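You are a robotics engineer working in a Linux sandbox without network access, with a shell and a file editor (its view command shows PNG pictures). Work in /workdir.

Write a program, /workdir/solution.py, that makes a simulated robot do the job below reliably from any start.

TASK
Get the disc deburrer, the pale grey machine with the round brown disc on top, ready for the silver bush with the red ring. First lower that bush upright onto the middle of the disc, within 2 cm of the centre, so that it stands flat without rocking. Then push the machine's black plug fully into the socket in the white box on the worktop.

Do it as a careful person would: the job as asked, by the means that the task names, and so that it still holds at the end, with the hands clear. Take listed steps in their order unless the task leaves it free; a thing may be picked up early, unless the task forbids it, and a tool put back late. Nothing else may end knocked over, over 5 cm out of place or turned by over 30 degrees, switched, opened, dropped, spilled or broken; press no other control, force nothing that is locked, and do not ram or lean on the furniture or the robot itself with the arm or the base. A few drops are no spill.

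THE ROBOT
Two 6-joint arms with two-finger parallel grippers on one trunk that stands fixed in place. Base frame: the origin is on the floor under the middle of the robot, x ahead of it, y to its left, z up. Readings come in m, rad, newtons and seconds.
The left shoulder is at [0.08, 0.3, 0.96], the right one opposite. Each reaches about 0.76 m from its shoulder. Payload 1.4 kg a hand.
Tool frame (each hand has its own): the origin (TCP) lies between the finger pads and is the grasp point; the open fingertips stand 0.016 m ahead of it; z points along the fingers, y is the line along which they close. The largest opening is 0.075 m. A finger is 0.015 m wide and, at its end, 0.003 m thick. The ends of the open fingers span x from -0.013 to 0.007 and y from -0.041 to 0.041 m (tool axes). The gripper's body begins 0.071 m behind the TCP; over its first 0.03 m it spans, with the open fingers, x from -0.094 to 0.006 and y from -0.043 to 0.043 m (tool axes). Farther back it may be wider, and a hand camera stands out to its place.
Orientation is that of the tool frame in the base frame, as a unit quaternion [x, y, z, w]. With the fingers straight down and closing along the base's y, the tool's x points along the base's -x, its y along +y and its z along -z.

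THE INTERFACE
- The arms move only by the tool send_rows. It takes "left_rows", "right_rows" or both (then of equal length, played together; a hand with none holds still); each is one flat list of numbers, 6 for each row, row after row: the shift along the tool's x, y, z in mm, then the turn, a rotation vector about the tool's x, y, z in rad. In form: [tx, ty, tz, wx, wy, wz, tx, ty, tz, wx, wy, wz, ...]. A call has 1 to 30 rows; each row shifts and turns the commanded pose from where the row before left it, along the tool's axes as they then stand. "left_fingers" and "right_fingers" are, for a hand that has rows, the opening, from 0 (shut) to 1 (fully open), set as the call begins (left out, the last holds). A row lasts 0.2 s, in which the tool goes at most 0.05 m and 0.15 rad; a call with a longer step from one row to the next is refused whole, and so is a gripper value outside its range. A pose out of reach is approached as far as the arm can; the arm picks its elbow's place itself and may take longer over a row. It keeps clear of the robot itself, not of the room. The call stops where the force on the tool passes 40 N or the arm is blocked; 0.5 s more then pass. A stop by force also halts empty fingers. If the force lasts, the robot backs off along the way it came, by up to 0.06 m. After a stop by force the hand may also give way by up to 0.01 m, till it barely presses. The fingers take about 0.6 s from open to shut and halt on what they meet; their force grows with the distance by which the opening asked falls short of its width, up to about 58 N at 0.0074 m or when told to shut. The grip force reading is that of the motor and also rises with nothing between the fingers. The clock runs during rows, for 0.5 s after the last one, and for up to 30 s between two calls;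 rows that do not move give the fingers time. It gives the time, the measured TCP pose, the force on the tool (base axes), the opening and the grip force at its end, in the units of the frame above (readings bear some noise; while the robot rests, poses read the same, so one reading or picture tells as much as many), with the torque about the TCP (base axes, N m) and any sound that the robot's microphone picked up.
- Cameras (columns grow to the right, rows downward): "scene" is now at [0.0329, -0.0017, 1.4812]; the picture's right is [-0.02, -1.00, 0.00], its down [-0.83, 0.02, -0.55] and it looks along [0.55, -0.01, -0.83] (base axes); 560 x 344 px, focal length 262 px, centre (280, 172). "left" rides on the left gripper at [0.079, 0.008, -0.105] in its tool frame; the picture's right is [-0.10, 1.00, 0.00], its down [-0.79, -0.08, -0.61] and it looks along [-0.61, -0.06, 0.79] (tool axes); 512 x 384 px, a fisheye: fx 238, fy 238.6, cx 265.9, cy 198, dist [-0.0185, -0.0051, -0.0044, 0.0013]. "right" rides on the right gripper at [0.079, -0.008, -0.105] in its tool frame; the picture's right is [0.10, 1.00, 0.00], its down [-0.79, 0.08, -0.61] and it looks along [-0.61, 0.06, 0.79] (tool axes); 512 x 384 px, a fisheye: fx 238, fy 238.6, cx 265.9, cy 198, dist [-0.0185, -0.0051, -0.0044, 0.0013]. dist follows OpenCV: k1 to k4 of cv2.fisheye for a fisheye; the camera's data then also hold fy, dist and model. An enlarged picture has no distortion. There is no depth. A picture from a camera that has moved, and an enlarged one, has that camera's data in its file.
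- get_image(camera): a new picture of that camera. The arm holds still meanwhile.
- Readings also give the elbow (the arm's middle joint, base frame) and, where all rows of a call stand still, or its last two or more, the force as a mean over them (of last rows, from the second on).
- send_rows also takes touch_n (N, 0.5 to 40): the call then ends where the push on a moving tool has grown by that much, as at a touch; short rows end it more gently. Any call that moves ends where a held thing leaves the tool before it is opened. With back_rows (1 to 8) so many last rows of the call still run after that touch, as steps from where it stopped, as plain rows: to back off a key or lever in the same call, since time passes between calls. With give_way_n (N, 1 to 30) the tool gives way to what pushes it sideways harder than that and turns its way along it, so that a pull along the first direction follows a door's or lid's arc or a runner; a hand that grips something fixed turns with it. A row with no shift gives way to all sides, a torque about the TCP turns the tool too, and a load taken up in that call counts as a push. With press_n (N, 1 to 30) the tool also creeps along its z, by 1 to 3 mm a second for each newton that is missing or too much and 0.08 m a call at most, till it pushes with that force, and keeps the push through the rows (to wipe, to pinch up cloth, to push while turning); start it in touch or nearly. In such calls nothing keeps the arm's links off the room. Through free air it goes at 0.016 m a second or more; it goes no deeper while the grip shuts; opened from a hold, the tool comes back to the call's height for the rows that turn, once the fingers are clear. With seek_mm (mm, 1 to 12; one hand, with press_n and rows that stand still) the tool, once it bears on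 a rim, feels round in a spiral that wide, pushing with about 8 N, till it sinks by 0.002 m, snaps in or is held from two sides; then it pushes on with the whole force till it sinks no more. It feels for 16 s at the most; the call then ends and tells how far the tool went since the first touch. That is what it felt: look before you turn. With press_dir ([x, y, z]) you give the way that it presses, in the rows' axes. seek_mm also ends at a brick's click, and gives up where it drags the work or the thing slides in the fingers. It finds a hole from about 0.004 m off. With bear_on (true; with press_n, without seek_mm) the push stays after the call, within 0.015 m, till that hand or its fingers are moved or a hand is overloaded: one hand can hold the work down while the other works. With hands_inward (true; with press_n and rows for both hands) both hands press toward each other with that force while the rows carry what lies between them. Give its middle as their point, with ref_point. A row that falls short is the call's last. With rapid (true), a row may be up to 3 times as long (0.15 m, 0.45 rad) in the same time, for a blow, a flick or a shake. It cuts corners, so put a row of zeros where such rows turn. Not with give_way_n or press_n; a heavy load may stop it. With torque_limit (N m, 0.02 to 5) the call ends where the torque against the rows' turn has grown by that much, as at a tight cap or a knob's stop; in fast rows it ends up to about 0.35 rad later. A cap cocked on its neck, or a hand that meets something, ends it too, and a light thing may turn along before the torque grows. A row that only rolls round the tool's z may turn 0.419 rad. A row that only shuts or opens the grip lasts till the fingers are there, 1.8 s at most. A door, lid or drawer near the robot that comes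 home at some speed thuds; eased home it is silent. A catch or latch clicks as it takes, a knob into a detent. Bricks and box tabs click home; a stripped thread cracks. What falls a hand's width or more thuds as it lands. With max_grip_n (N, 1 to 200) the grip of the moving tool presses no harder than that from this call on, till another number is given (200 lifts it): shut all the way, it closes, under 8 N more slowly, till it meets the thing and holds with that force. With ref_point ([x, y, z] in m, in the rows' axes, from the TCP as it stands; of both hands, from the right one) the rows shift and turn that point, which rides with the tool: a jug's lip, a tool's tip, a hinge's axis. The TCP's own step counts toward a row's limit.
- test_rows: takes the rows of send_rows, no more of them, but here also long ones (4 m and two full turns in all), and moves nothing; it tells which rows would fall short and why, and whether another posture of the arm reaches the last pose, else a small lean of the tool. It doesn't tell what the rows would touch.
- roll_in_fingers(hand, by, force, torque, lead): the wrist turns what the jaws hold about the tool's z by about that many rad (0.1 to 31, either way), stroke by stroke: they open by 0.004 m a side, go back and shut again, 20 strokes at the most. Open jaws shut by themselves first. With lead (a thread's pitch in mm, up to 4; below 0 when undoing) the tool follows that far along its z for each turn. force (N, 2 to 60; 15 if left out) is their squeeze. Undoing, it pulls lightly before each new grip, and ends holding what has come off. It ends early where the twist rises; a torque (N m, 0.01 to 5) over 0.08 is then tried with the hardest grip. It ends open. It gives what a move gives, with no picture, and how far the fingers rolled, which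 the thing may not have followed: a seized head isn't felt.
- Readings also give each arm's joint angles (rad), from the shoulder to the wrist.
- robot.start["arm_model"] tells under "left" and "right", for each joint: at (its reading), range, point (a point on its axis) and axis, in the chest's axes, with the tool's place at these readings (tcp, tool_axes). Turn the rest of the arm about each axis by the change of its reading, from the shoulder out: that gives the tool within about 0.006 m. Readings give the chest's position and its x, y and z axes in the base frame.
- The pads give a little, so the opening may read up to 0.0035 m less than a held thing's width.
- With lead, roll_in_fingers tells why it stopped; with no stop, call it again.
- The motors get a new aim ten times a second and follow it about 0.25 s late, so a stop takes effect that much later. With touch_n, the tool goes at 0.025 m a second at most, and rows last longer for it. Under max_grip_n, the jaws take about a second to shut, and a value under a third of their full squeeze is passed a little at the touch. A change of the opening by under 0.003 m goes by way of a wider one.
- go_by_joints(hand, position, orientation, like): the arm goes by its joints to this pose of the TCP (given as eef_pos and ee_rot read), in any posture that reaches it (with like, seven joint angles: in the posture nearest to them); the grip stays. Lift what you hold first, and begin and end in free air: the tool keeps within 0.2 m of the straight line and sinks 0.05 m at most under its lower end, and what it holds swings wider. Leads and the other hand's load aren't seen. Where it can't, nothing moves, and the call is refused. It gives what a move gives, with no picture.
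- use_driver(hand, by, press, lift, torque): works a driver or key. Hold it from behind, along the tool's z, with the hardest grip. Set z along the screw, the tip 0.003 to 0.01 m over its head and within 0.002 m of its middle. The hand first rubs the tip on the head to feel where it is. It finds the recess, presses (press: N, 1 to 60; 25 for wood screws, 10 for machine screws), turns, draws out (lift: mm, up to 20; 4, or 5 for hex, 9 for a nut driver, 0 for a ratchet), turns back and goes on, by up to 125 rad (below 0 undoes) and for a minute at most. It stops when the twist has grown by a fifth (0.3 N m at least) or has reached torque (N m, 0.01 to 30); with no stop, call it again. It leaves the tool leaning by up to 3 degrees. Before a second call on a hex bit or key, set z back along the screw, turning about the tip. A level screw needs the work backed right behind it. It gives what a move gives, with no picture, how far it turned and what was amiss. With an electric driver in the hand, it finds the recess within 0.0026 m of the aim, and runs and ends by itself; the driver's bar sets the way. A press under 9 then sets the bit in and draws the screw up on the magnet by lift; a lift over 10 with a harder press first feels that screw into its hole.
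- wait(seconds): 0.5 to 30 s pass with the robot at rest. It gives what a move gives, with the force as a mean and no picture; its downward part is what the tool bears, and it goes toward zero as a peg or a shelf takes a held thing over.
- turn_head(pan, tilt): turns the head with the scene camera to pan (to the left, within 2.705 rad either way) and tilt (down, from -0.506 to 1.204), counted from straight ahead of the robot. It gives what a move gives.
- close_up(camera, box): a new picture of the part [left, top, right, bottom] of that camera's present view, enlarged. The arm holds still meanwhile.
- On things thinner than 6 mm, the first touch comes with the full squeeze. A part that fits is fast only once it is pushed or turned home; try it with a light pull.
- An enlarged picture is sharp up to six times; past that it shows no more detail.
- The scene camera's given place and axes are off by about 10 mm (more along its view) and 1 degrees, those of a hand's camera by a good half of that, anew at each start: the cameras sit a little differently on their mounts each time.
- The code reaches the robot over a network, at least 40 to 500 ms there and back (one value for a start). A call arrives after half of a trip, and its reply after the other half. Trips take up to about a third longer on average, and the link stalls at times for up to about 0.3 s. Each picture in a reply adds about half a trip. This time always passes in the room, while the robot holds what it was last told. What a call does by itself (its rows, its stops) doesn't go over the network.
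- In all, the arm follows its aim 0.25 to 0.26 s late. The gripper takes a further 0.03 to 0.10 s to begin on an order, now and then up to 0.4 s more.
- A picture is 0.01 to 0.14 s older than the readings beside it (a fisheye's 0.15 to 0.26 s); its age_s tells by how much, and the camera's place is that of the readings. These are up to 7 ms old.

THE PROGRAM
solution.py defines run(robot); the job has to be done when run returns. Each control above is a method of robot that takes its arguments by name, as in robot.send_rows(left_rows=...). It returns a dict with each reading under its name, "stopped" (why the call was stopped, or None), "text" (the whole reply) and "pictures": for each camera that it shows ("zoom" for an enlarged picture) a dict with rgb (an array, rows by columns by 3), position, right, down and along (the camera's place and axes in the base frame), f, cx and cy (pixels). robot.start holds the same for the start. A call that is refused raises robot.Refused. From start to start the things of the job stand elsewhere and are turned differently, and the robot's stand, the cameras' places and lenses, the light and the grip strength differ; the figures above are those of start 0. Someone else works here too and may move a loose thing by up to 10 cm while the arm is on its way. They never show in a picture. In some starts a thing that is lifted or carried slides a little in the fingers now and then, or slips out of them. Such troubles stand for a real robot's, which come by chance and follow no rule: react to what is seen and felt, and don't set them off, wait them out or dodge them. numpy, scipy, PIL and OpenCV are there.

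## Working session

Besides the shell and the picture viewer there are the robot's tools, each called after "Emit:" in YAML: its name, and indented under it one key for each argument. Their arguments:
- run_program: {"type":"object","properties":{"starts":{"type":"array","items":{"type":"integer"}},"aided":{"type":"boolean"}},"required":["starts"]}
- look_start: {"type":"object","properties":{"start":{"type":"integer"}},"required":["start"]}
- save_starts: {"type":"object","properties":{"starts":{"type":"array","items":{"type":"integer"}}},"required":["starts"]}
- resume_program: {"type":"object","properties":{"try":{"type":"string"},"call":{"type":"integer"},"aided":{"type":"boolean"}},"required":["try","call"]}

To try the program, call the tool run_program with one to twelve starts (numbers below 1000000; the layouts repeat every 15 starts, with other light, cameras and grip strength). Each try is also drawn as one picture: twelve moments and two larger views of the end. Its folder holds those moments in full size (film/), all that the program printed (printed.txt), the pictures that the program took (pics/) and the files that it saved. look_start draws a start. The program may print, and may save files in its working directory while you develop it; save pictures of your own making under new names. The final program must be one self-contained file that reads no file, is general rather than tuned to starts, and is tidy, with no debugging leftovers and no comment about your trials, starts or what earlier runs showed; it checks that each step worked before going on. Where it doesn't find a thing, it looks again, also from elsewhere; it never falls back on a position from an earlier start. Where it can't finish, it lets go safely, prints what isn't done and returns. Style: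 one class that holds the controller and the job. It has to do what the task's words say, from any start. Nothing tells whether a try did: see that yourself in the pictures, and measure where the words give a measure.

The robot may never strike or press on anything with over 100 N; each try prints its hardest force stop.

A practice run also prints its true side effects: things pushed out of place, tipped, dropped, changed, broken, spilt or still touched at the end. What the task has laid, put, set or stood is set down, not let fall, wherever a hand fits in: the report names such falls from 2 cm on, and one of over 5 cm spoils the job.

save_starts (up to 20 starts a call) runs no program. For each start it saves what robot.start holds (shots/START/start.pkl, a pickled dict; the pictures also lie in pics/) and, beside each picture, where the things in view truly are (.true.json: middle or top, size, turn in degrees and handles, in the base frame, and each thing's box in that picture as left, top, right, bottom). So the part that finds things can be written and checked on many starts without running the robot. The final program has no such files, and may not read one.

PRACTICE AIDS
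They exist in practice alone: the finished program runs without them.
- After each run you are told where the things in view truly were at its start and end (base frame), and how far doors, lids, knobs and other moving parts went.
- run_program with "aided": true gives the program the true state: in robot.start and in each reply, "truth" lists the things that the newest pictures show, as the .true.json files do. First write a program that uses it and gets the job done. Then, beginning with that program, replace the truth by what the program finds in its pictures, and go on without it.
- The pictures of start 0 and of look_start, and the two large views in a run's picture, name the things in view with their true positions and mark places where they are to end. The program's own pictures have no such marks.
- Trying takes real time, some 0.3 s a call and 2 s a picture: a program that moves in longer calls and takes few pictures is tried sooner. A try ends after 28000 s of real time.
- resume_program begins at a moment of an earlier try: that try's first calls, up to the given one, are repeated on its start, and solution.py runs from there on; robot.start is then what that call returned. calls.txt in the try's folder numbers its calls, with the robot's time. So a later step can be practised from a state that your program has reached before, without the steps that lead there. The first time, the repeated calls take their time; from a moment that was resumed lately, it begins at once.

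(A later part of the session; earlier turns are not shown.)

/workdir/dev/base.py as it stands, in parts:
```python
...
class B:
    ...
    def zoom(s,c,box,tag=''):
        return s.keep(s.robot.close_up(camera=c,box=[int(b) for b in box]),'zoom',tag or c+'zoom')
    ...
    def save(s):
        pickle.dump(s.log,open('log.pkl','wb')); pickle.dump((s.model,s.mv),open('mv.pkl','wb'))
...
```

View /workdir/dev/t.png

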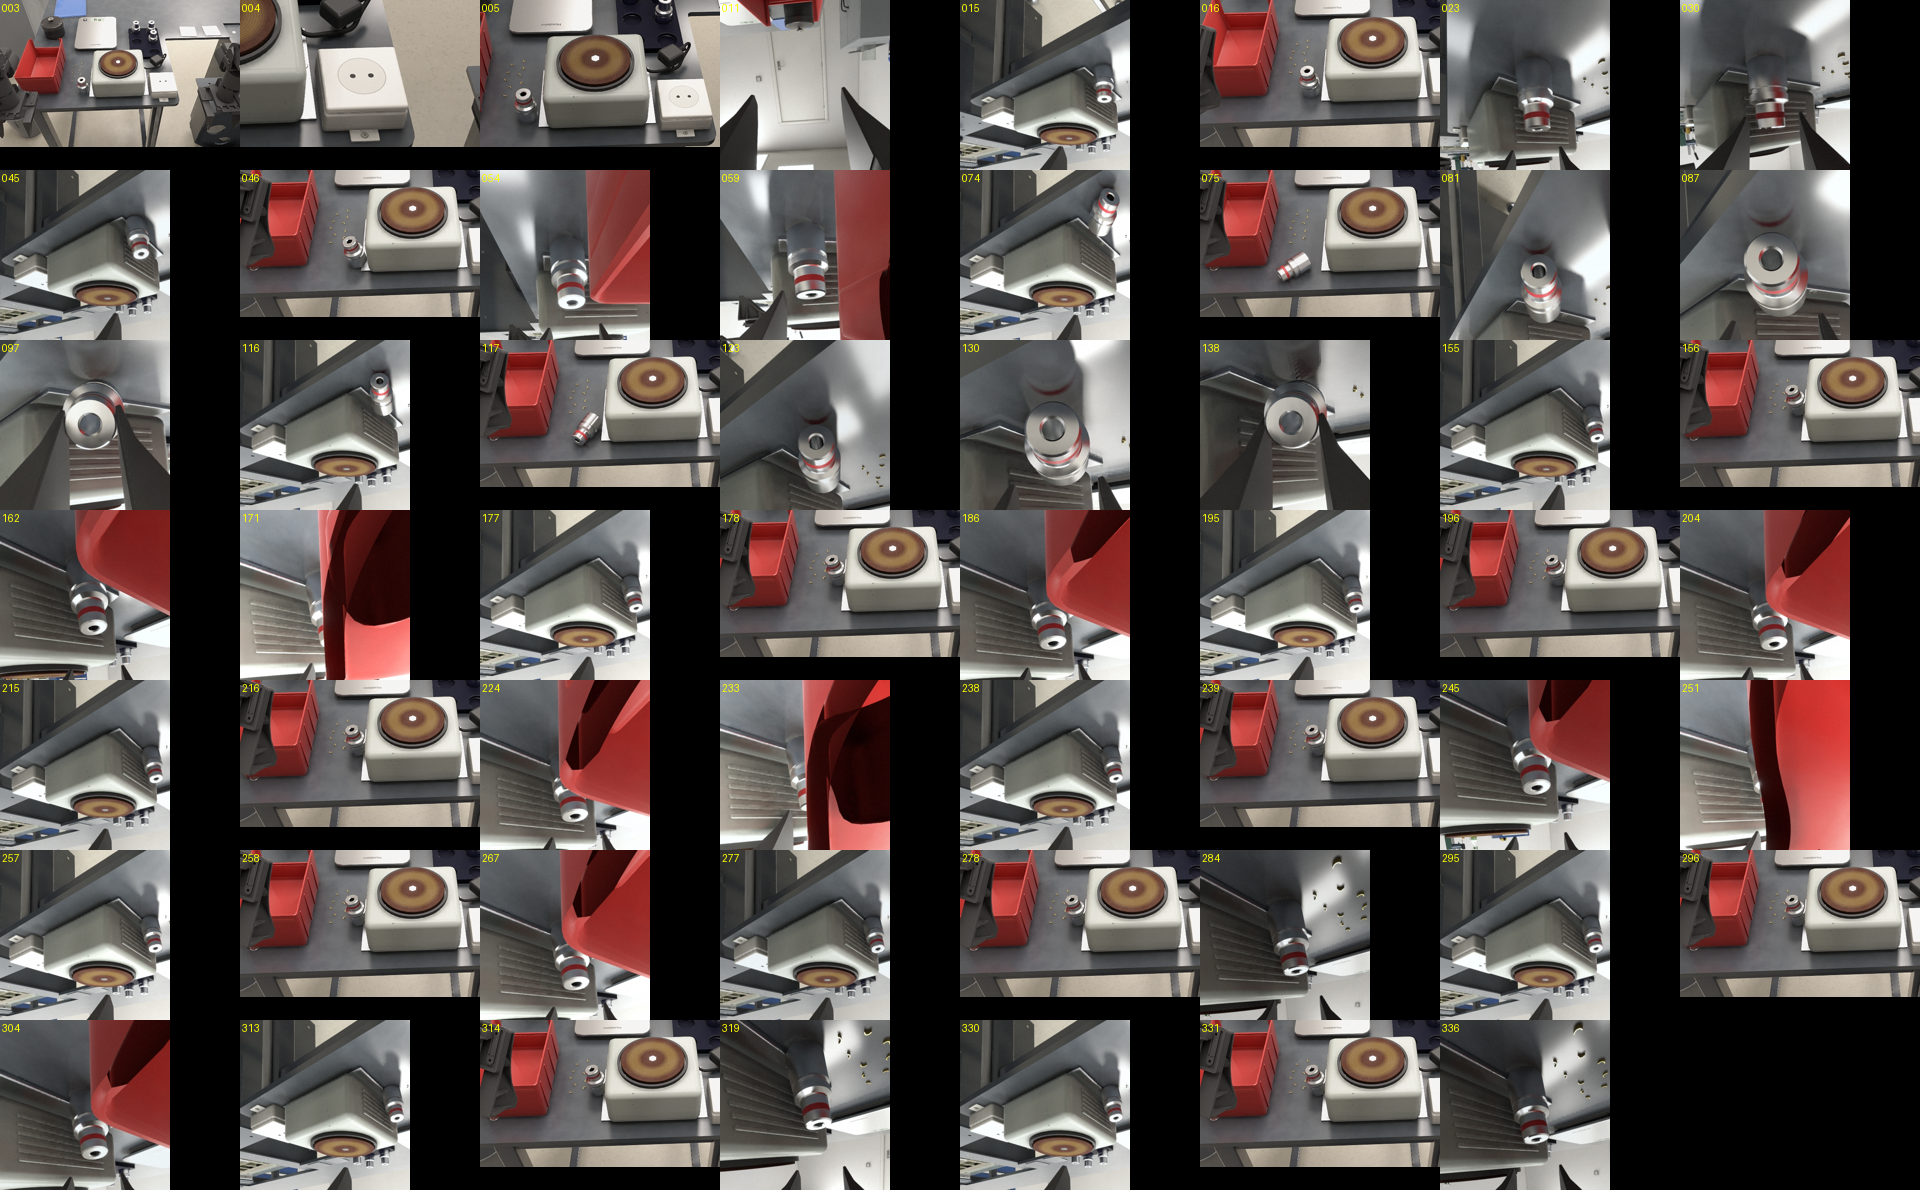

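```bash
cd /workdir; cat > dev/sheet.py <<'E'
import sys,glob,os
from PIL import Image, ImageDraw
fs=sorted(glob.glob('/workdir/runs/%s/pics/*zoom.png'%sys.argv[1]))
a,b=(int(sys.argv[2]),int(sys.argv[3])) if len(sys.argv)>2 else (0,999)
fs=[f for f in fs if a<=int(os.path.basename(f)[:3])<=b]
W,H=230,170
n=8; rows=(len(fs)+n-1)//n
S=Image.new('RGB',(n*W,rows*H))
for i,f in enumerate(fs):
    im=Image.open(f).convert('RGB'); im.thumbnail((W,H)); d=ImageDraw.Draw(im); d.text((2,2),os.path.basename(f)[:3],fill=(255,255,0))
    S.paste(im,((i%n)*W,(i//n)*H))
S.save('/workdir/dev/t.png')
E
python3 dev/sheet.py 086_start262 0 270; cat dev/devtail.py; cat dev/mk.sh; cat dev/exp5.py; cat dev/exp_n.py
```

```text
# ================= dev only
import pickle as _pk, time as _tm
np.set_printoptions(precision=1, suppress=True, linewidth=170)
_LOG = []
BUSH = 'red-ringed short bush'
_PICS = []
def _mm(t): return np.round(t * [1000, 1000, 1000, 57.3, 57.3, 57.3][:len(t)], 1)
_camera = camera
def camera(p):
    c = _camera(p); c['raw'] = p['rgb']; return c
_fit = fit
def _logged(name):
    f = globals()[name]
    def g(cams, *a, **k):
        r = f(cams, *a, **k)
        for n, cam in enumerate(cams if isinstance(cams, (list, tuple)) else [cams]):
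            if not any(cam['raw'] is p for p in _PICS): _PICS.append(cam['raw'])
            o = r[0] if isinstance(r, list) else r
            if isinstance(r, list) and o['pose'] is not None: o = dict(o, pose=moved(o['pose'], o['shifts'][n]), joint=o['pose'])
            _LOG.append(dict(fn=name, pic=[cam['raw'] is p for p in _PICS].index(True), cam={k: cam[k] for k in ('pose', 'f', 'centre', 'screens', 'white', 'doubt') if k in cam}, view=n, white=dict(_JOB[0].white), views=len(cams) if isinstance(cams, (list, tuple)) else 1,
                         args=[x if not (isinstance(x, np.ndarray) and x.size > 200000) else None for x in a], kw=k, out=o, t=_JOB[0].now['time_s'], truth=_JOB[0].now.get('truth'), tag=_JOB[0].tag,
                         hand=(_JOB[0].where('right'), _JOB[0].width('right')), socket=getattr(_JOB[0], 'socket', None)))
        return r
    globals()[name] = g
for _n in ('find_socket', 'find_machine', 'find_bush', 'find_plug', 'find_held_plug'):
    if _n in globals(): _logged(_n)
_JOB = [None]
class Dev(Job):
    tag = ''
    def __init__(s, robot):
        _JOB[0] = s; s.lines = []; s.moves = []; super().__init__(robot)
    def say(s, *a, loud=False):
        line = '%3d %5.1f ' % (s.robot.n, s.now['time_s']) + ' '.join(str(x) for x in a)
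        s.lines.append(('*' if loud else ' ') + line)
        if loud and globals().get('LOUD'): print(line)
    def send(s, hand, aims, opening=None, **o):
        if s.now['time_s'] > globals().get('CAP', 1400): raise RuntimeError('dev time cap')
        ok = super().send(hand, aims, opening, **o)
        s.moves.append((hand, s.aim[hand], s.read(hand), s.where(hand), s.joints(hand), s.now[hand + '_ft_force'], s.width(hand), s.now['time_s']))
        if not ok or 'hear' in s.now['text'] or 'sound' in s.now['text']: s.say('SEND', hand, ok, str(s.now['stopped'])[:85], [l[:90] for l in s.now['text'].split('\n') if 'reach' in l or 'sound' in l or 'hear' in l], loud=True)
        return ok
    def settle(s, hand, goal, *a, **k):
        n = len(s.moves); ok = super().settle(hand, goal, *a, **k)
        s.say('settle', hand, '%.1f' % (1000 * ok), len(s.moves) - n, _mm(twist(goal, s.where(hand))), 'lead', _mm(twist(s.read(hand), s.aim[hand])))
        return ok
    def bearings(s, hand, cam, finder, known, least):
        b = s.where(hand); ok = super().bearings(hand, cam, finder, known, least)
        s.say('bearings', hand, ok is not None, '%.2f %.2f' % (_LOG[-1]['out']['score'], _LOG[-1]['out']['shown']), _mm(twist(b, s.where(hand))))
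        return ok
    def tell(s, found, tag=None):
        if found['score']:
            P = found['pose']
            s.say('plug %s %.2f %.2f w%.0f' % (tag or s.tag, found['score'], found['shown'], found.get('worth', 0)), _mm(apply(P, -0.0103 * Z) - at(s.socket)), 'yaw %.0f tilt %.0f' % (heading(P[:3, 0]), tilt(P)), s.true())
    def true(s, name='disc deburrer plug'):
        T = {t['name']: t for t in s.now.get('truth', [])}
        if name in T:
            ref = s.T0['socket' if 'plug' in name else 'abrasive disc']['centre']; t = T[name]
            return 'TRUE %s yaw %s tilt %s' % (np.round((np.array(t['centre']) - [ref[0], ref[1], 0.909 if 'plug' in name else 0.87]) * 1000), t.get('yaw'), t.get('tilt'))
        return ''
    def close_up(s, name, low, high, size):
        low, high = np.clip(low, 0, size - 20), np.clip(high, 20, size)
        r = s.robot.close_up(camera=name, box=[int(v) for v in np.r_[low, np.maximum(high, low + 20)]])
        if 'truth' in r: s.now['truth'] = r['truth']
        return camera(r['pictures']['zoom'])
    def snap(s, cam, tag):
        _PICS.append(cam['raw']); _LOG.append(dict(fn='snap', pic=len(_PICS) - 1, cam={k: cam[k] for k in ('pose', 'f', 'centre', 'screens')}, args=[], kw={}, out=None, t=s.now['time_s'], truth=s.now.get('truth'), tag=tag))
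    def dump(s):
        state = {k: v for k, v in s.__dict__.items() if k not in ('robot', 'now')}
        _pk.dump(dict(log=_LOG, pics=_PICS, state=state), open('log.pkl', 'wb'))
        open('lines.txt', 'w').write('\n'.join(s.lines) + '\n')
import copy as _cp
class _Counted:
    def __init__(s, robot): s.r = robot; s.n = 0; s.start = robot.start; s.Refused = robot.Refused; s.shots = {}
    def __getattr__(s, name):
        f = getattr(s.r, name)
        def g(**k):
            if _JOB[0] is not None:
                s.shots[s.n] = _cp.deepcopy({k: v for k, v in _JOB[0].__dict__.items() if k not in ('robot', 'now', 'lines', 'moves', 'wide', 'fisheye', 'calibrate', 'plan_plug', 'holds_plug')})
            s.n += 1
            return f(**k)
        return g
def run(robot):
    robot = _Counted(robot)
    if 'RESUME' in globals():
        old = _pk.load(open('/workdir/runs/%s/log.pkl' % RESUME[0], 'rb'))
        job = Dev.__new__(Dev); job.__dict__.update(old['state']); job.__dict__.update(old['state'].get('shots', {}).get(RESUME[1], {}))
        job.robot, job.now, job.lines, job.moves = robot, dict(old['state'].get('last', {}), **robot.start), [], []; _JOB[0] = job; job.shots = None; job.last = None
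        robot.n = RESUME[1]
    else:
        job = Dev(robot)
        job.T0 = {t['name']: t for t in robot.start.get('truth', [])}
    try:
        main(job)
    except RuntimeError as e:
        job.say('GAVE UP', e, loud=True); print(e)
    except Exception as e:
        import traceback; tb = traceback.extract_tb(e.__traceback__)
        job.say('CRASH', repr(e), [(t.name, t.lineno) for t in tb[-4:]], loud=True); print('CRASH', repr(e))
    finally:
        job.shots = robot.shots; job.last = {k: v for k, v in job.now.items() if k != 'pictures'}
        job.dump()
#!/bin/bash
# usage: mk.sh < "def main(job)" : dev build
cd /workdir/dev; cat p1.py p2.py p3.py p4.py $(ls p5.py p6.py 2>/dev/null) devtail.py - > /workdir/solution.py; python3 -m py_compile /workdir/solution.py
def main(job):
    job.work()
CAP=330
def main(job):
    once=[1]; c=job.T0[BUSH]['centre']
    if 0.19<c[1]<0.2:
        def sb(s):
            if once: once.pop(); g=moved(s.where('left'),0.023*Z); held=s.bush_held; s.settle('left',g,0.002)
            return Job.set_bush(s)
        Dev.set_bush=sb
    elif c[1]<0.15:
        Dev.bush_at_hand=lambda s,*a: (once.pop() and None) if s.tag=='held' and once else Job.bush_at_hand(s,*a)
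    def lg(s,h):
        s.head_view(at(s.machine)+[0,0.1,0],0.5); s.say('let go',s.true(BUSH),loud=True); Job.let_go(s,h)
    Dev.let_go=lg
    job.survey(); job.calibrate('left',1); job.stand_bush()
```

View /workdir/dev/t.png

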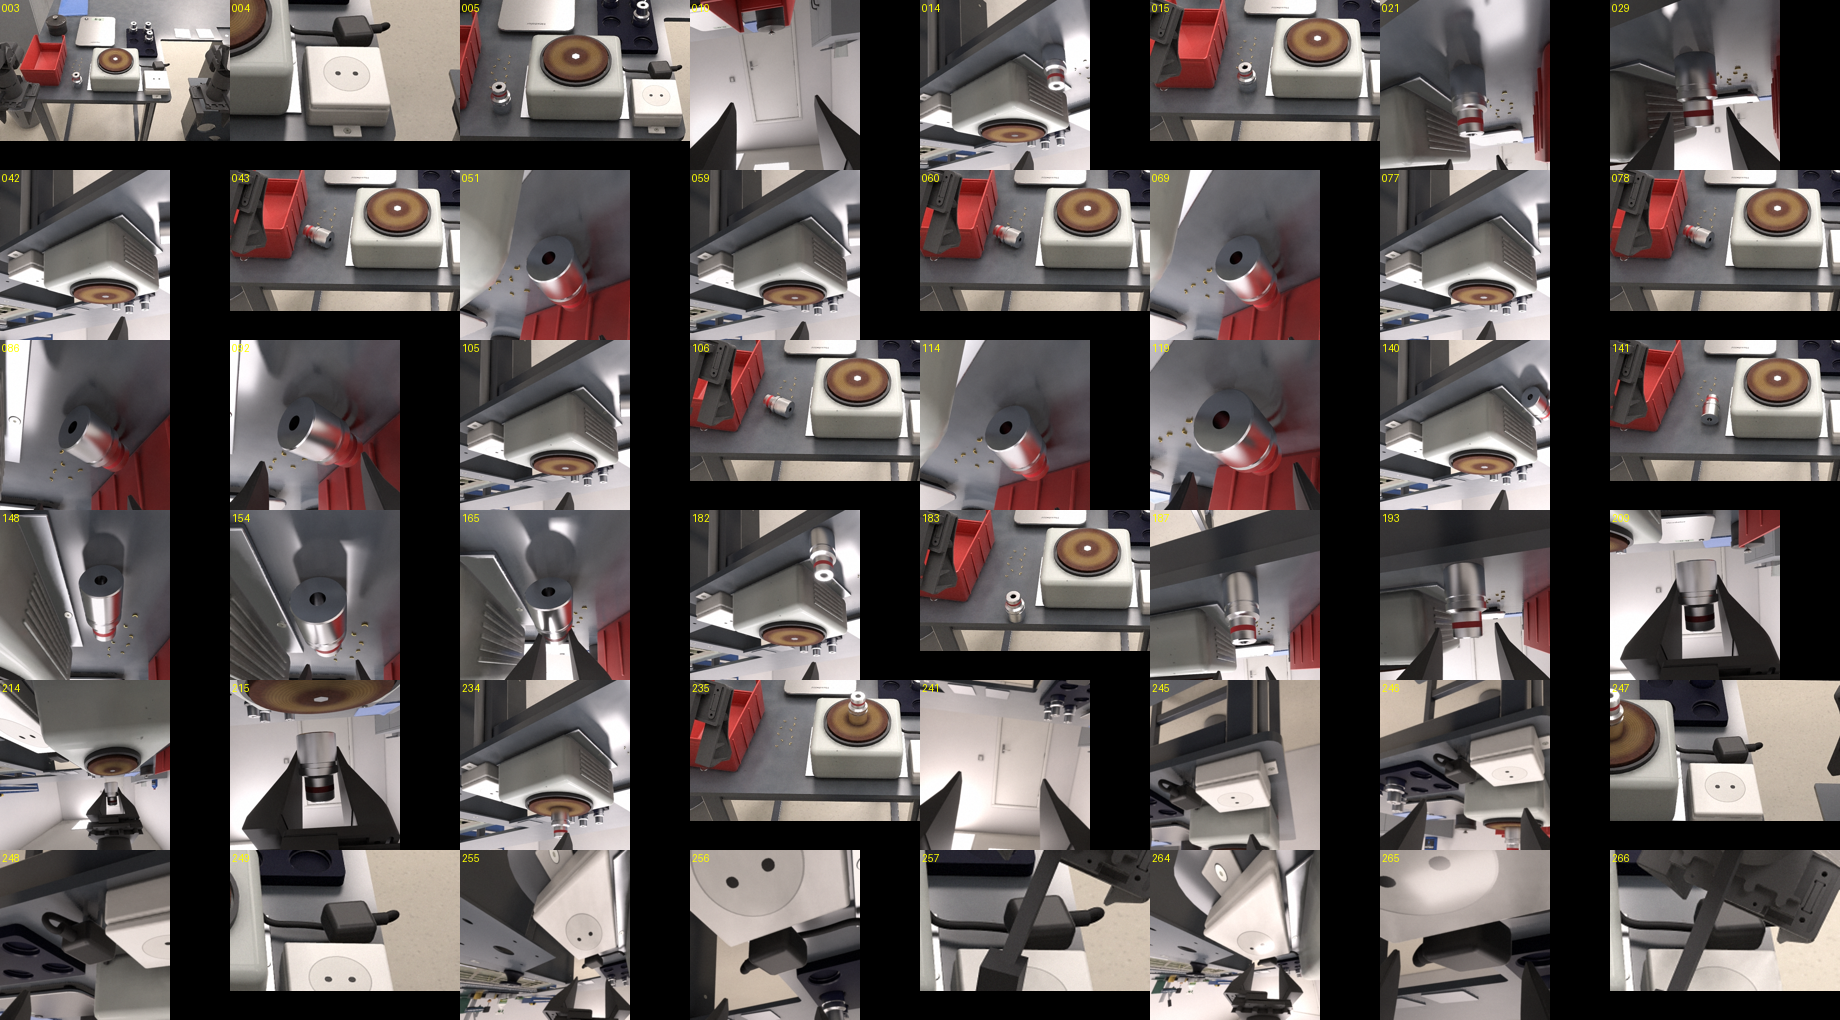

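```bash
cd /workdir/dev; cat p3.py
```

```text
# ---------------------------------------------------------------- the arm and the hand

JOINTS = [0, 1, 3, 4, 5, 6]                         # the readings that are real joints
STIFFNESS = np.array([80, 80, 80, 10, 10, 10.0])    # N m / rad
ELBOW_STEP = 0.05                                   # a row's change of 1 / elbow angle; faster, the arm trails its readings
GIVE = 0.0004                                       # m / N: how far the arm bends without the readings showing it
FULL = 0.075                                        # the widest opening

# Kinds of grip on the plug: the hand's turn from the cord's heading, its roll, and what speaks against that kind.
# They lie on the flanks, on the ends beside the sleeve, over the upright edges, and over the long edges.
GRIPS = [(swivel + back, roll, drawback) for back in (0, 180) for swivel, roll, drawback in (
    (0, 0, 0), (90, 0, 0), (35, 0, 1.5), (-35, 0, 1.5), (41, 0, 1.1), (-41, 0, 1.1), (48, 0, 0.9), (-48, 0, 0.9),
    (53, 0, 1.2), (-53, 0, 1.2), (0, 32, 1.5), (0, -32, 1.5))]


def hand_pose(place, azimuth, lean, roll=0):
    """Fingers leaning forward from straight down, toward the azimuth; without roll they close level (degrees)."""
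    return pose(place, about(Z, azimuth) @ about(X, roll) @ about(-Y, lean) @ np.diag([-1.0, 1, -1]))


def azimuth_of(hand):
    return (heading(hand[..., :3, 1]) + 90) % 360 - 180


def raised(hand, way):
    """A hand's pose moved upward in the plane of its pads."""
    return moved(hand, way * unit(Z - hand[:3, 1] * hand[2, 1]))


def tilt(P):
    return np.degrees(np.arccos(np.clip(P[..., 2, 2], -1, 1)))


def levelled(P):
    """P set upright by the least turn."""
    axis = np.cross(P[..., :3, 2], Z)
    return moved(P, 0, unit(axis) * np.radians(tilt(P))[..., None])


def forward(arm, q):
    """The tool's pose and Jacobian at joint angles q."""
    P, points, lines = np.eye(4), [], []
    for k in range(6):
        points.append(apply(P, arm["point"][k]) + 0 * q[..., :3])
        lines.append(axes(P) @ arm["axis"][k] + 0 * q[..., :3])
        R = turn((q[..., k, None] - arm["at"][k]) * arm["axis"][k])
        P = P @ pose(arm["point"][k] - R @ arm["point"][k], R)
    P, points, lines = P @ arm["tool"], np.stack(points, -2), np.stack(lines, -2)
    return P, np.concatenate([np.cross(lines, at(P)[..., None, :] - points), lines], -1).swapaxes(-1, -2)


def solve(arm, goals, margin):
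    """Joint angles, a margin short of their limits, that bring the tool to these poses' places, turned most like them."""
    low, high = arm["range"].T + [[0, 0, 0.42, 0, 0, 0], [0] * 6] + np.outer([margin, -margin], [1, 1, 1, 1, 1, 0.3])
    q = arm["at"] + 0 * at(goals)[..., :1]
    for lever in np.geomspace(0.3, 0.015, 18):
        (P, J), over = forward(arm, q), np.clip(q, low, high) - q
        weight = np.r_[1, 1, 1, lever, lever, 2.5 * lever]
        miss, J = twist(P, goals) * weight, J * weight[:, None]
        stiffness = J.swapaxes(-1, -2) @ J + np.eye(6) * ((over != 0) + 0.01 * lever ** 2)[..., None]
        step = np.linalg.solve(stiffness, J.swapaxes(-1, -2) @ miss[..., None] + over[..., None])[..., 0]
        q = q + step / np.maximum(1, np.abs(step).max(-1, keepdims=True) / 0.4)
    return q


def feasible(arm, goals, margin, point=np.zeros(3)):
    """These poses, turned about a point of the tool as far as the arm needs to reach them."""
    arm, goals = dict(arm, tool=arm["tool"] @ pose(point)), goals @ pose(point)
    nearest = forward(arm, solve(arm, goals, margin))[0]
    miss = at(goals) - at(nearest)
    return moved(nearest, miss * (norm(miss, axis=-1, keepdims=True) < 0.003)) @ pose(-point)


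def stages(start, end, shift, angle, eased=False, least=0):
    """Poses on the straight way to the end, in steps of at most this shift and angle."""
    way = twist(start, end)
    count = int(max(norm(way[:3]) / shift, norm(way[3:]) / angle, least) * (1.5 if eased else 1)) + 1
    share = np.linspace(0, 1, count + 1)[1:, None]
    share = share ** 2 * (3 - 2 * share) if eased else share
    return list(moved(start, share * way[:3], share * way[3:]))


def hand_points(width):
    """Points on the fingers, the gripper's body and its camera, in the tool frame."""
    z, share, outer, side = grid(np.linspace(0.016, -0.06, 9), (0, 0.33, 0.67, 1), (0, 1), (1, -1)).T
    back = np.interp(z, (-0.045, -0.035, 0.016), (-0.093, -0.053, -0.005))
    fingers = np.stack([0.007 + share * (back - 0.007), side * outer * (0.008 - 0.31 * z), z], 1)
    body = grid((-0.094, -0.044, 0.006), (-0.045, 0, 0.045), (-0.071, -0.1, -0.15))
    eye = grid((0.069, 0.095), (-0.021, 0, 0.021), (-0.099, -0.125))
    points = np.vstack([fingers, body, eye, grid((0.025, 0.047), (-0.012, 0.012), [-0.112])])
    return points + np.multiply.outer(width, np.outer(np.r_[side, np.zeros(len(points) - len(side))], Y / 2))


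def hand_solids(P, width):
    """What a hand at this pose hides from a camera: two wedges and the gripper's body."""
    z, share, outer = grid((0.016, -0.05), (0, 1), (0, 1)).T
    finger = np.stack([0.007 - share * (0.012 + 1.08 * (0.016 - z)), width / 2 + outer * (0.008 - 0.31 * z), z], 1)
    wedges = [ConvexHull(apply(P, finger * [1, side, 1])).equations for side in (1, -1)]
    body = cuboid(P @ pose([-0.044, 0, -0.14]), (0.05, 0.055, 0.095))
    return [np.unique(planes.round(7), axis=0) for planes in wedges] + [body]


def on_pad(points):
    """How far points, given in the tool frame, lie inside the outline of the pads."""
    x, z = 0.007 - points[..., 0], 0.016 - points[..., 2]
    return np.minimum(np.minimum(x, z), (0.012 + 0.9 * z - x) / np.hypot(1, 0.9))


def closing(kind):
    """The line along which a kind of grip closes, in the plug's frame."""
    return hand_pose(0 * Z, kind[0] - 90, 0, kind[1])[:3, 1]


def snag_cost(hands, kind, draped):
    """How near a finger comes to the sleeve or the cord at these poses of the hand, in the plug's frame. The cord may fold
    back on the side that the hand cannot see, or over the top (draped: to which side)."""
    sleeve = (STUB + np.outer((0, 0.006, 0.012), Y)[:, None] + 0.0053 * about(Y, np.arange(0, 360, 45)) @ X).reshape(-1, 3)
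    cord = grid((-0.005, 0.014), (-0.025, -0.05), (-0.004, 0.006)) * [np.sin(np.radians(kind[0])), 1, 1]
    if draped:
        arc = grid((-0.004, 0.01), (-0.036, -0.022), (0.01, 0.02))
        strand = np.linspace([0.02, -0.008, 0.011], [0.046, 0.002, -0.011], 4)[:, None]
        cord = np.vstack([arc, *(strand + grid([0], (-0.004, 0.006), (-0.005, 0.005)))]) * [draped, 1, 1]
    spared = np.vstack([sleeve, cord])
    spared = spared[np.abs(spared @ closing(kind)) > np.abs(closing(kind)) @ PLUG - 0.001]
    return 3 * np.exp(on_pad(apply(inv(hands), spared)).max(-1, initial=-1) / 0.002)


def pad_cost(hands, kind, draped):
    """What speaks against these poses of the hand, in the plug's frame, for a kind of grip: too little of the plug
    between the pads, fingers that reach far down, or a snag."""
    body, across = PLUG * grid(*[np.linspace(-1, 1, 7)] * 3), closing(kind)
    cost = kind[2] + 2 * (draped != 0 and kind[0] % 180 == 90)      # a finger on the end would get into the cord's loop
    cost = cost + snag_cost(hands, kind, draped) + (apply(hands, np.array([0.007, 0, 0.016]))[..., 2] / 0.018 + 0.2) ** 2
    for side in (1, -1):
        inside = on_pad(apply(inv(hands), body[side * body @ across > np.abs(across) @ PLUG - 0.0005]))
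        share = (1 / (1 + np.exp((0.002 - inside) / 0.001))).mean(-1)
        cost = cost + 3 * np.exp(-inside.max(-1) / 0.002) + 0.01 / (share + 0.02) ** 2
    return cost


def plug_grips(draped):
    """The hand's best poses in the plug's frame for each kind of grip and each lean, the kinds' numbers and the costs."""
    ranges = np.arange(-60, 101, 5), np.arange(-0.01, 0.015, 0.004), np.arange(-0.03, 0.021, 0.002)
    (lean, depth, ahead), grips = np.meshgrid(*ranges, indexing="ij"), []
    for k, (swivel, roll, _) in enumerate(GRIPS):
        tips = (ahead[..., None] * X - depth[..., None] * Z) @ (about(Z, swivel - 90) @ about(X, roll)).T
        hands = hand_pose(tips, swivel - 90, lean, roll) @ pose([-0.007, 0, -0.016])
        cost = pad_cost(hands, GRIPS[k], draped) + 1e-3 * ahead
        best = (cost == cost.min(-1, keepdims=True)) & (cost < np.minimum(5, cost.min((1, 2), keepdims=True) + 0.6))
        grips.append((hands[best], np.full(best.sum(), k), cost[best]))
    return [np.concatenate(part) for part in zip(*grips)]


def breadth(held):
    """The opening that just takes in a plug at this pose in the tool frame."""
    return 2 * (np.abs(held[..., 1, :3]) @ PLUG + np.abs(held[..., 1, 3]))


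def clearance(poses, width, boxes):
    """The least signed distance between these boxes and the hand, at each pose."""
    shape = np.broadcast_shapes(poses.shape[:-2], np.shape(width))
    poses, width = np.broadcast_to(poses, shape + (4, 4)).reshape(-1, 4, 4), np.broadcast_to(width, shape).ravel()

    def gaps(part):
        columns, least = apply(poses[part], hand_points(width[part])).reshape(-1, 3).T.astype(np.float32, order="C"), np.inf
        for P, half in boxes:
            d = np.abs(np.float32(axes(P).T) @ (columns - np.float32(at(P))[:, None])) - np.float32(half)[:, None]
            least = np.minimum(least, np.sqrt((np.maximum(d, 0) ** 2).sum(0)) + np.minimum(d.max(0), 0))
        return least.reshape(len(part), -1).min(1)

    return in_parts(gaps, np.arange(len(poses)), 500).reshape(shape)


def arm_model(start, hand):
    model, chest = start["arm_model"][hand], pose(start["chest position"], np.transpose(start["chest axes"]))
    part = {key: np.array(model[key], float)[JOINTS] for key in ("at", "range", "point", "axis")}
    tool = pose(model["tcp"], Rotation.from_matrix(np.transpose(model["tool_axes"])).as_matrix())
    return dict(part, point=apply(chest, part["point"]), axis=unit(part["axis"] @ axes(chest).T), tool=chest @ tool)
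```

```bash
cd /workdir/dev; cat ld.py; ls ../runs/08[0-5]*/log.pkl; cat p1.py | sed -n 1,140p
```

```text
import sys,pickle,time,os
exec(''.join(open('/workdir/dev/p%d.py'%k).read() for k in range(1,7)))
np.set_printoptions(precision=1,suppress=True,linewidth=170)
def _mm(t): return np.round(t * [1000, 1000, 1000, 57.3, 57.3, 57.3][:len(t)], 1)
def job_of(d,call=None):
    L=pickle.load(open('/workdir/runs/%s/log.pkl'%d,'rb'))
    job=Job.__new__(Job); job.__dict__.update(L['state']); job.now=dict(L['state']['last'])
    if call is not None: job.__dict__.update(L['state']['shots'][call])
    job.say=lambda *a,**k:print(*a); job.tell=lambda *a,**k:None; job.true=lambda *a:''
    return job,L
def cam_of(L,e):
    P=e['cam']['pose']
    cam=camera(dict(rgb=L['pics'][e['pic']],position=at(P),right=P[:3,0],down=P[:3,1],along=P[:3,2],f=e['cam']['f'],cx=e['cam']['centre'][0],cy=e['cam']['centre'][1]))
    cam['screens']=e['cam']['screens']; cam['doubt']=e['cam'].get('doubt',cam['doubt'])
    w=e.get('white',{}).get('scene' if P[2,3]>1.3 else 'right')
    if w is not None: cam['dull']=dullness(cam,w)
    return cam
../runs/080_start101/log.pkl
../runs/080_start221/log.pkl
../runs/080_start222/log.pkl
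../runs/080_start224/log.pkl
../runs/080_start225/log.pkl
../runs/080_start226/log.pkl
../runs/080_start230/log.pkl
../runs/080_start231/log.pkl
../runs/080_start233/log.pkl
../runs/080_start237/log.pkl
../runs/080_start238/log.pkl
../runs/080_start56/log.pkl
../runs/081_start0/log.pkl
../runs/081_start1/log.pkl
../runs/081_start4/log.pkl
../runs/082_start0/log.pkl
../runs/082_start4/log.pkl
../runs/084_start56/log.pkl
../runs/085_start101/log.pkl
../runs/085_start4/log.pkl
../runs/085_start7/log.pkl
"""Stand the red-ringed bush on the deburrer's disc, then push the deburrer's plug into its socket."""
import contextlib
import itertools

import cv2
import numpy as np
from numpy.linalg import inv, norm
from scipy.linalg import block_diag
from scipy.spatial import ConvexHull
from scipy.spatial.transform import Rotation

X, Y, Z = np.eye(3)
DARK, BRIGHT, EITHER, LINE, RED = 1, -1, 0, 2, 3    # what an outline's inside is like; LINE is a thin dark line
NOTHING = dict(pose=None, score=0.0, shown=0.0, merits=0.0)


# ---------------------------------------------------------------- geometry (poses are 4 x 4; all of it broadcasts)

def unit(v):
    return v / (norm(v, axis=-1, keepdims=True) + 1e-12)


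def turn(vector):
    return Rotation.from_rotvec(np.reshape(vector, (-1, 3))).as_matrix().reshape(np.shape(vector)[:-1] + (3, 3))


def about(axis, degrees):
    return turn(np.multiply.outer(np.radians(degrees), axis))


def pose(place, R=np.eye(3)):
    P = np.zeros(np.broadcast_shapes(np.shape(place)[:-1], R.shape[:-2]) + (4, 4))
    P[..., :3, :3], P[..., :3, 3], P[..., 3, 3] = R, place, 1
    return P


def at(P):
    return P[..., :3, 3]


def axes(P):
    return P[..., :3, :3]


def apply(P, points):
    return points @ axes(P).swapaxes(-1, -2) + (at(P) if np.ndim(points) == 1 else at(P)[..., None, :])


def moved(P, shift, angle=np.zeros(3)):
    """P shifted, and turned about its own origin, both in base axes."""
    return pose(at(P) + shift, turn(angle) @ axes(P))


def placed(places, poses):
    """Each of these poses shifted by each place."""
    shifts = pose(places, np.zeros((3, 3))) * (np.arange(4) < 3)[:, None]
    return (np.float32(shifts)[:, None] + np.float32(poses)).reshape(-1, 4, 4)


def twist(A, B):
    """The shift and the turn that take pose A to pose B."""
    R = axes(B) @ axes(A).swapaxes(-1, -2)
    angle = Rotation.from_matrix(R.reshape(-1, 3, 3)).as_rotvec().reshape(R.shape[:-1])
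    return np.concatenate([at(B) - at(A), angle], -1)


def heading(direction):
    return np.degrees(np.arctan2(direction[..., 1], direction[..., 0]))


def grid(*ranges):
    return np.stack(np.meshgrid(*ranges, indexing="ij"), -1).reshape(-1, len(ranges))


def cuboid(P, half):
    """The planes round a box: a point p is inside where planes @ (p, 1) < 0."""
    normals = np.vstack([axes(P).T, -axes(P).T])
    return np.c_[normals, -normals @ at(P) - np.tile(half, 2)]


def shades(planes, eye, points, margin=0.0):
    """Whether the solid inside these planes lies between the eye and the points."""
    eye = eye[..., None, :] + 0 * points[..., :1, :]
    start, way = [np.moveaxis(v, -1, 0).astype(np.float32, order="C")
                  for v in (margin - eye @ planes[:, :3].T - planes[:, 3], (points - eye) @ planes[:, :3].T)]
    share = start / (way + 1e-12)
    return (share * (way < 0)).max(0, initial=0) < np.where(way < 0, 1, share).min(0, initial=1)


def in_parts(function, items, size=2000):
    """function(items), worked out piece by piece to spare memory."""
    return np.concatenate([function(part) for part in np.array_split(items, len(items) // size + 1)])


def spread(shift, degrees):
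    """Standard deviations of a pose."""
    return np.r_[np.broadcast_to(shift, 3), np.radians(np.broadcast_to(degrees, 3))]


# ---------------------------------------------------------------- pictures

def camera(picture):
    rgb = cv2.GaussianBlur(picture["rgb"].astype(np.float32), (0, 0), 0.9)
    R = Rotation.from_matrix(np.array([picture[k] for k in ("right", "down", "along")]).T).as_matrix()
    return dict(pose=pose(picture["position"], R), f=picture["f"], centre=np.array([picture["cx"], picture["cy"]]),
                size=np.array(rgb.shape[1::-1]), rgb=rgb, grey=rgb.mean(2) + 12, screens=[], doubt=np.zeros((3, 3)),
                red=(rgb[..., 0] - rgb[..., 1:].max(2)) / (rgb[..., 0] + 25))


def project(cam, points):
    d = (points - at(cam["pose"])) @ axes(cam["pose"])
    return cam["centre"] + cam["f"] * d[..., :2] / np.maximum(d[..., 2:], 1e-3)


def ray(cam, uv):
    d = (uv - cam["centre"]) / cam["f"]
    return unit(np.concatenate([d, np.ones_like(d[..., :1])], -1)) @ axes(cam["pose"]).T


def on_level(cam, uv, z):
    d = ray(cam, uv)
    return at(cam["pose"]) + d * (z - cam["pose"][2, 3]) / d[..., 2:]


def scale(cam, point):
    """Pixels to the metre at a point."""
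    return cam["f"] / np.maximum((point - at(cam["pose"])) @ cam["pose"][:3, 2], 1e-3)


def sightline(cam, P):
    """The covariance of a place taken from one picture, which is unsure along the line of sight."""
    line = unit(at(P) - at(cam["pose"]))
    return 0.0008 ** 2 * np.eye(3) + 0.005 ** 2 * np.outer(line, line)


def within(cam, uv, margin=3):
    return ((uv > margin) & (uv < cam["size"] - 1 - margin)).all(-1)


def sample(image, uv):
```

```bash
cd /workdir/dev; sed -n 140,280p p1.py; grep -n "^def \|^[A-Z_, ]* = " p2.py
```

```text
def sample(image, uv):
    spots = np.resize(uv.astype(np.float32), (uv.size // 1024 + 1, 512, 2))
    values = cv2.remap(image, spots, None, cv2.INTER_LINEAR, borderMode=cv2.BORDER_REPLICATE)
    return values.reshape((-1,) + image.shape[2:])[:uv.size // 2].reshape(uv.shape[:-1] + image.shape[2:])


# ---------------------------------------------------------------- outlines
# An outline has one row for each point: place, tangent, outward direction, kind and weight, in the thing's frame.

def outline(points, tangent, outward, kind, weight=1.0):
    parts = [np.broadcast_to(v, points.shape) for v in (points, tangent, outward)]
    return np.concatenate(parts + [np.broadcast_to(v, points.shape[:-1])[..., None] for v in (kind, weight)], -1)


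def joined(*parts):
    lead = np.broadcast_shapes(*[p.shape[:-2] for p in parts])
    return np.concatenate([np.broadcast_to(p, lead + p.shape[-2:]) for p in parts], -2)


def circle(centre, radius, n, kind, axis=Z):
    out = about(axis, np.arange(n) * 360 / n) @ X
    return outline(centre + radius * out, np.cross(axis, out), out, kind)


def rod(eye, start, end, radius, n, kind):
    """The two flanks of a cylinder."""
    along = unit(end - start)
    side = unit(np.cross(along, start - eye))[..., None, :]
    return joined(*[outline(np.linspace(start, end, n) + radius * out, along, out, kind) for out in (side, -side)])


def block(eye, centre, half, radius, n, kind):
    """The silhouette of a box with rounded edges."""
    inner, parts = np.array(half) - radius, []
    for k, sa, sb in itertools.product(range(3), (1, -1), (1, -1)):
        e, a, b = np.roll(np.eye(3), -k, 0) * [[1], [sa], [sb]]
        middle, count = centre + inner * (a + b), max(2, round(n * inner[k] / inner.max()))
        flanks = rod(eye, middle - inner * e, middle + inner * e, radius, count, kind)
        flanks = np.where((flanks[..., :1, 6:9] @ (a + b) > 0)[..., None], flanks[..., :count, :], flanks[..., count:, :])
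        flanks[..., 10] = (flanks[..., 6:9] @ a >= 0) & (flanks[..., 6:9] @ b >= 0)
        parts.append(flanks)
    return joined(*parts)


def seen_as(cam, shape, P):
    """A thing's outline at pose P: points, pixels, pixel normals, their change with a shift, kinds and weights."""
    eye = at(cam["pose"])
    rows = shape(apply(inv(P), eye))
    points, R = apply(P, rows[..., :3]), axes(P).swapaxes(-1, -2)
    plane = np.cross(rows[..., 3:6] @ R, points - eye)
    plane *= np.sign((plane * (rows[..., 6:9] @ R)).sum(-1, keepdims=True) + 1e-15)
    normal = plane @ cam["pose"][:3, :2]
    gain = plane / (norm(normal, axis=-1, keepdims=True) + 1e-12) * scale(cam, points)[..., None]
    uv = project(cam, points)
    shown = within(cam, uv)
    for screen in cam["screens"]:
        shown &= ~shades(screen, eye, points, 0.0015)
    weight = rows[..., 10] * norm(plane, axis=-1) / norm(points - eye, axis=-1)
    return points, uv, unit(normal), gain, rows[..., 9], weight * shown, weight


def nearest_edges(cam, uv, normal, kind, reach, width, weak=0.015):
    """For each point, the way along its normal to the best edge of its kind, and that edge's strength (0 to 1)."""
    s = np.arange(-2 * (reach + width + 1), 2 * (reach + width + 1) + 1) / 2
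    spots = uv[:, None] + s[:, None] * normal[:, None]
    side = 1.5 * normal[:, None, ::-1] * (1, -1)
    grey, red = [sum(sample(cam[key], spots + k * side) for k in (-1, 0, 1)) / 3 for key in ("grey", "red")]
    level = np.where(kind[:, None] == RED, -red, grey / grey.mean(1, keepdims=True))
    slope = np.roll(level, -2, 1) - np.roll(level, 2, 1)
    left, right = np.roll(level, 2 * width, 1), np.roll(level, -2 * width, 1)
    dip = 1.5 * (np.minimum(left, right) - level)
    r = np.select([kind[:, None] == LINE, kind[:, None] == EITHER], [dip, np.abs(slope)], np.sign(kind)[:, None] * slope)
    before, after = np.roll(r, 1, 1), np.roll(r, -1, 1)
    peak = (r >= before) & (r > after) & (r > weak) & (np.abs(s) <= reach)
    merit = peak * r / (np.abs(r) + 4 * weak) * np.exp(-(s / reach) ** 2)
    best = np.arange(len(uv)), merit.argmax(1)
    a, b, c = before[best], r[best], after[best]
    way = s[best[1]] + np.clip(0.25 * (a - c) / np.minimum(a - 2 * b + c, -1e-9), -0.25, 0.25)
    return way, peak[best] * b / (np.abs(b) + 2 * weak)


def fit(cams, shape, P, sigma, reach=0.005, prior=None, swell=0.00005, slack=0.001):
    """Draw an outline onto the edges in some pictures, from pose P on, held to the prior pose by the deviations sigma.
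    In each picture, light and blur may swell the outline by about so much; slack scales how unsure the camera's place is."""
    holds = [block_diag(inv(sightline(cam, P) + cam["doubt"]) / slack ** 2, swell ** -2) for cam in cams]
    hold = block_diag(np.diag(sigma ** -2.0) if sigma.ndim == 1 else inv(sigma @ sigma.T), *holds)
    prior, own = P if prior is None else prior, np.zeros((len(cams), 4))
    for stage in np.linspace(0, 1, 7):
        rows, whole = [], 0
        for k, cam in enumerate(cams):
            pixels = scale(cam, at(P))
            span = int(np.ceil(max(1, reach * pixels / 2) ** (1 - stage) * 2))
            points, uv, normal, gain, kind, weight, unhidden = seen_as(cam, shape, moved(P, own[k, :3]))
            outer, use, whole = pixels * np.isin(kind, (EITHER, DARK))[:, None], weight > 0, whole + unhidden.sum()
            if use.sum() >= 8:
                J = np.hstack([gain, np.cross(points - at(P), gain), np.kron(np.eye(len(cams))[k], np.hstack([gain, outer]))])
                uv = uv + own[k, 3] * outer * normal
                way, strength = nearest_edges(cam, uv[use], normal[use], kind[use], span, max(2, round(0.0007 * pixels)))
                rows.append(np.c_[way, strength, weight[use], np.tile([k, span, pixels], (len(way), 1)), J[use]])
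        if not rows:
            return NOTHING
        (way, strength, weight, view, span, pixels), J = np.vstack(rows)[:, :6].T, np.vstack(rows)[:, 6:]
        x = np.zeros(len(hold))
        for width in np.geomspace(span, np.maximum(0.8, span / 5), 6):
            w = weight * strength / (1 + ((way - J @ x) / width) ** 2) ** 2 / np.maximum(1, span / 3) ** 2 / 2
            info = J.T @ (w[:, None] * J)
            x = np.linalg.solve(info + hold, J.T @ (w * way) + hold @ np.r_[twist(P, prior), -own.ravel()])
        P, own = moved(P, x[:3], x[3:6]), own + x[6:].reshape(-1, 4)
    met = strength * np.exp(-((way - J @ x) / np.maximum(1.5, 0.0005 * pixels)) ** 2)
    return dict(pose=P, score=np.average(met, weights=weight), shown=weight.sum() / whole, info=info[:6, :6],
                merits=np.bincount(view.astype(int), (met - 0.35) * weight, len(cams)), unsure=inv(info + hold)[:3, :3],
                shifts=own[:, :3], strain=own.ravel() @ hold[6:, 6:] @ own.ravel())


def merit(found):
    return np.sum(found["merits"])


def likeliest(cam, shape, poses, count, blur=0.0009, boost=1):
    """Of many poses, some unlike ones whose outlines run best along the picture's edges."""
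    pixels = np.median(scale(cam, at(poses)))
    soft = cv2.GaussianBlur(np.log(cam["grey"]), (0, 0), blur * pixels)
    slopes = np.dstack(np.gradient(soft)[::-1]) * blur * pixels

    def score(part):
        _, uv, normal, _, kind, weight, _ = seen_as(cam, shape, part)
        slope = sample(slopes, uv)
        size = norm(slope, axis=-1)
        cosine = (slope * normal).sum(-1) / (size + 1e-9)
        met = np.where((np.abs(kind) == 1) & (kind * cosine < 0), 0, cosine ** 8) * size / (size + 0.04)
        return ((met - 0.1) * weight).sum(-1)

    left, chosen = poses[np.argsort(-in_parts(score, poses, 1000) * boost)[:2000]], []
    while len(left) and len(chosen) < count:
        chosen.append(left[0])
        away = twist(left[0], left)
        along = away[:, :3] @ unit(at(left[0]) - at(cam["pose"]))
        left = left[norm(away / spread(0.0035, 18), axis=1) ** 2 - 0.9 * (along / 0.0035) ** 2 > 1]
    return chosen
6:PLUG = np.array([0.0177, 0.0197, 0.012])        # half sizes of the plug's body
7:ROUNDING = 0.0056                               # of its edges
8:STUB = np.array([0, -0.033, 0.0018])            # the end of the stiff sleeve round the cord
9:PINS = 0.0312                                   # from the middle of the body to the tips of the pins
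10:CORD_ROOT = np.array([0.058, -0.085, -0.076])   # where the cord leaves the machine, from the middle of the disc
11:CORD = 0.125                                    # how far the sleeve may go from there
12:DISC = 0.058                                    # radius
13:BUSH_HEIGHT, BARREL, NECK = 0.057, 0.0175, 0.013
14:RING = 0.047                                    # the red ring's height on the bush
15:BUSH_WEIGHT = 3.0                               # N
18:def blobs(mask):
25:def facing(rows, eye):
31:def machine_outline(eye):
39:def find_discs(cam):
55:def find_machine(cam, expected, sigma, span=0.04):
65:def peaks(image, apart, least):
71:def socket_outline(eye):
81:def find_socket(cam, expected, sigma, span=0.05):
91:        R = tilt @ axes(expected)
106:def find_edge(cam, P):
113:def plate_colour(cam, socket):
117:def foot_on(eye):
122:def bush_outline(eye):
136:def bush_poses(cam, places, lying):
145:def ringed(cam, poses):
154:def find_bush(cam, poses, sigma):
163:def find_bin(cam, table, R, height=0.09):
173:def plug_body(eye, n=5):
187:def plug_outline(eye):
196:def leanings(least, most):
203:def resting(places, R):
206:    R = R.reshape(-1, 3, 3)
210:def dullness(cam, white):
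217:def plainness(cam, poses, screens=()):
232:def plug_guesses(cam, poses, count, turns=(0, 90, 180, 270)):
245:def find_plug(cams, guesses, sigma, expected, trust):
252:            P = found["pose"]
261:def deepened(first, second, fits, span):
268:def draped_side(cam, plug):
277:def find_fingertip(cam, tip, direction):
```

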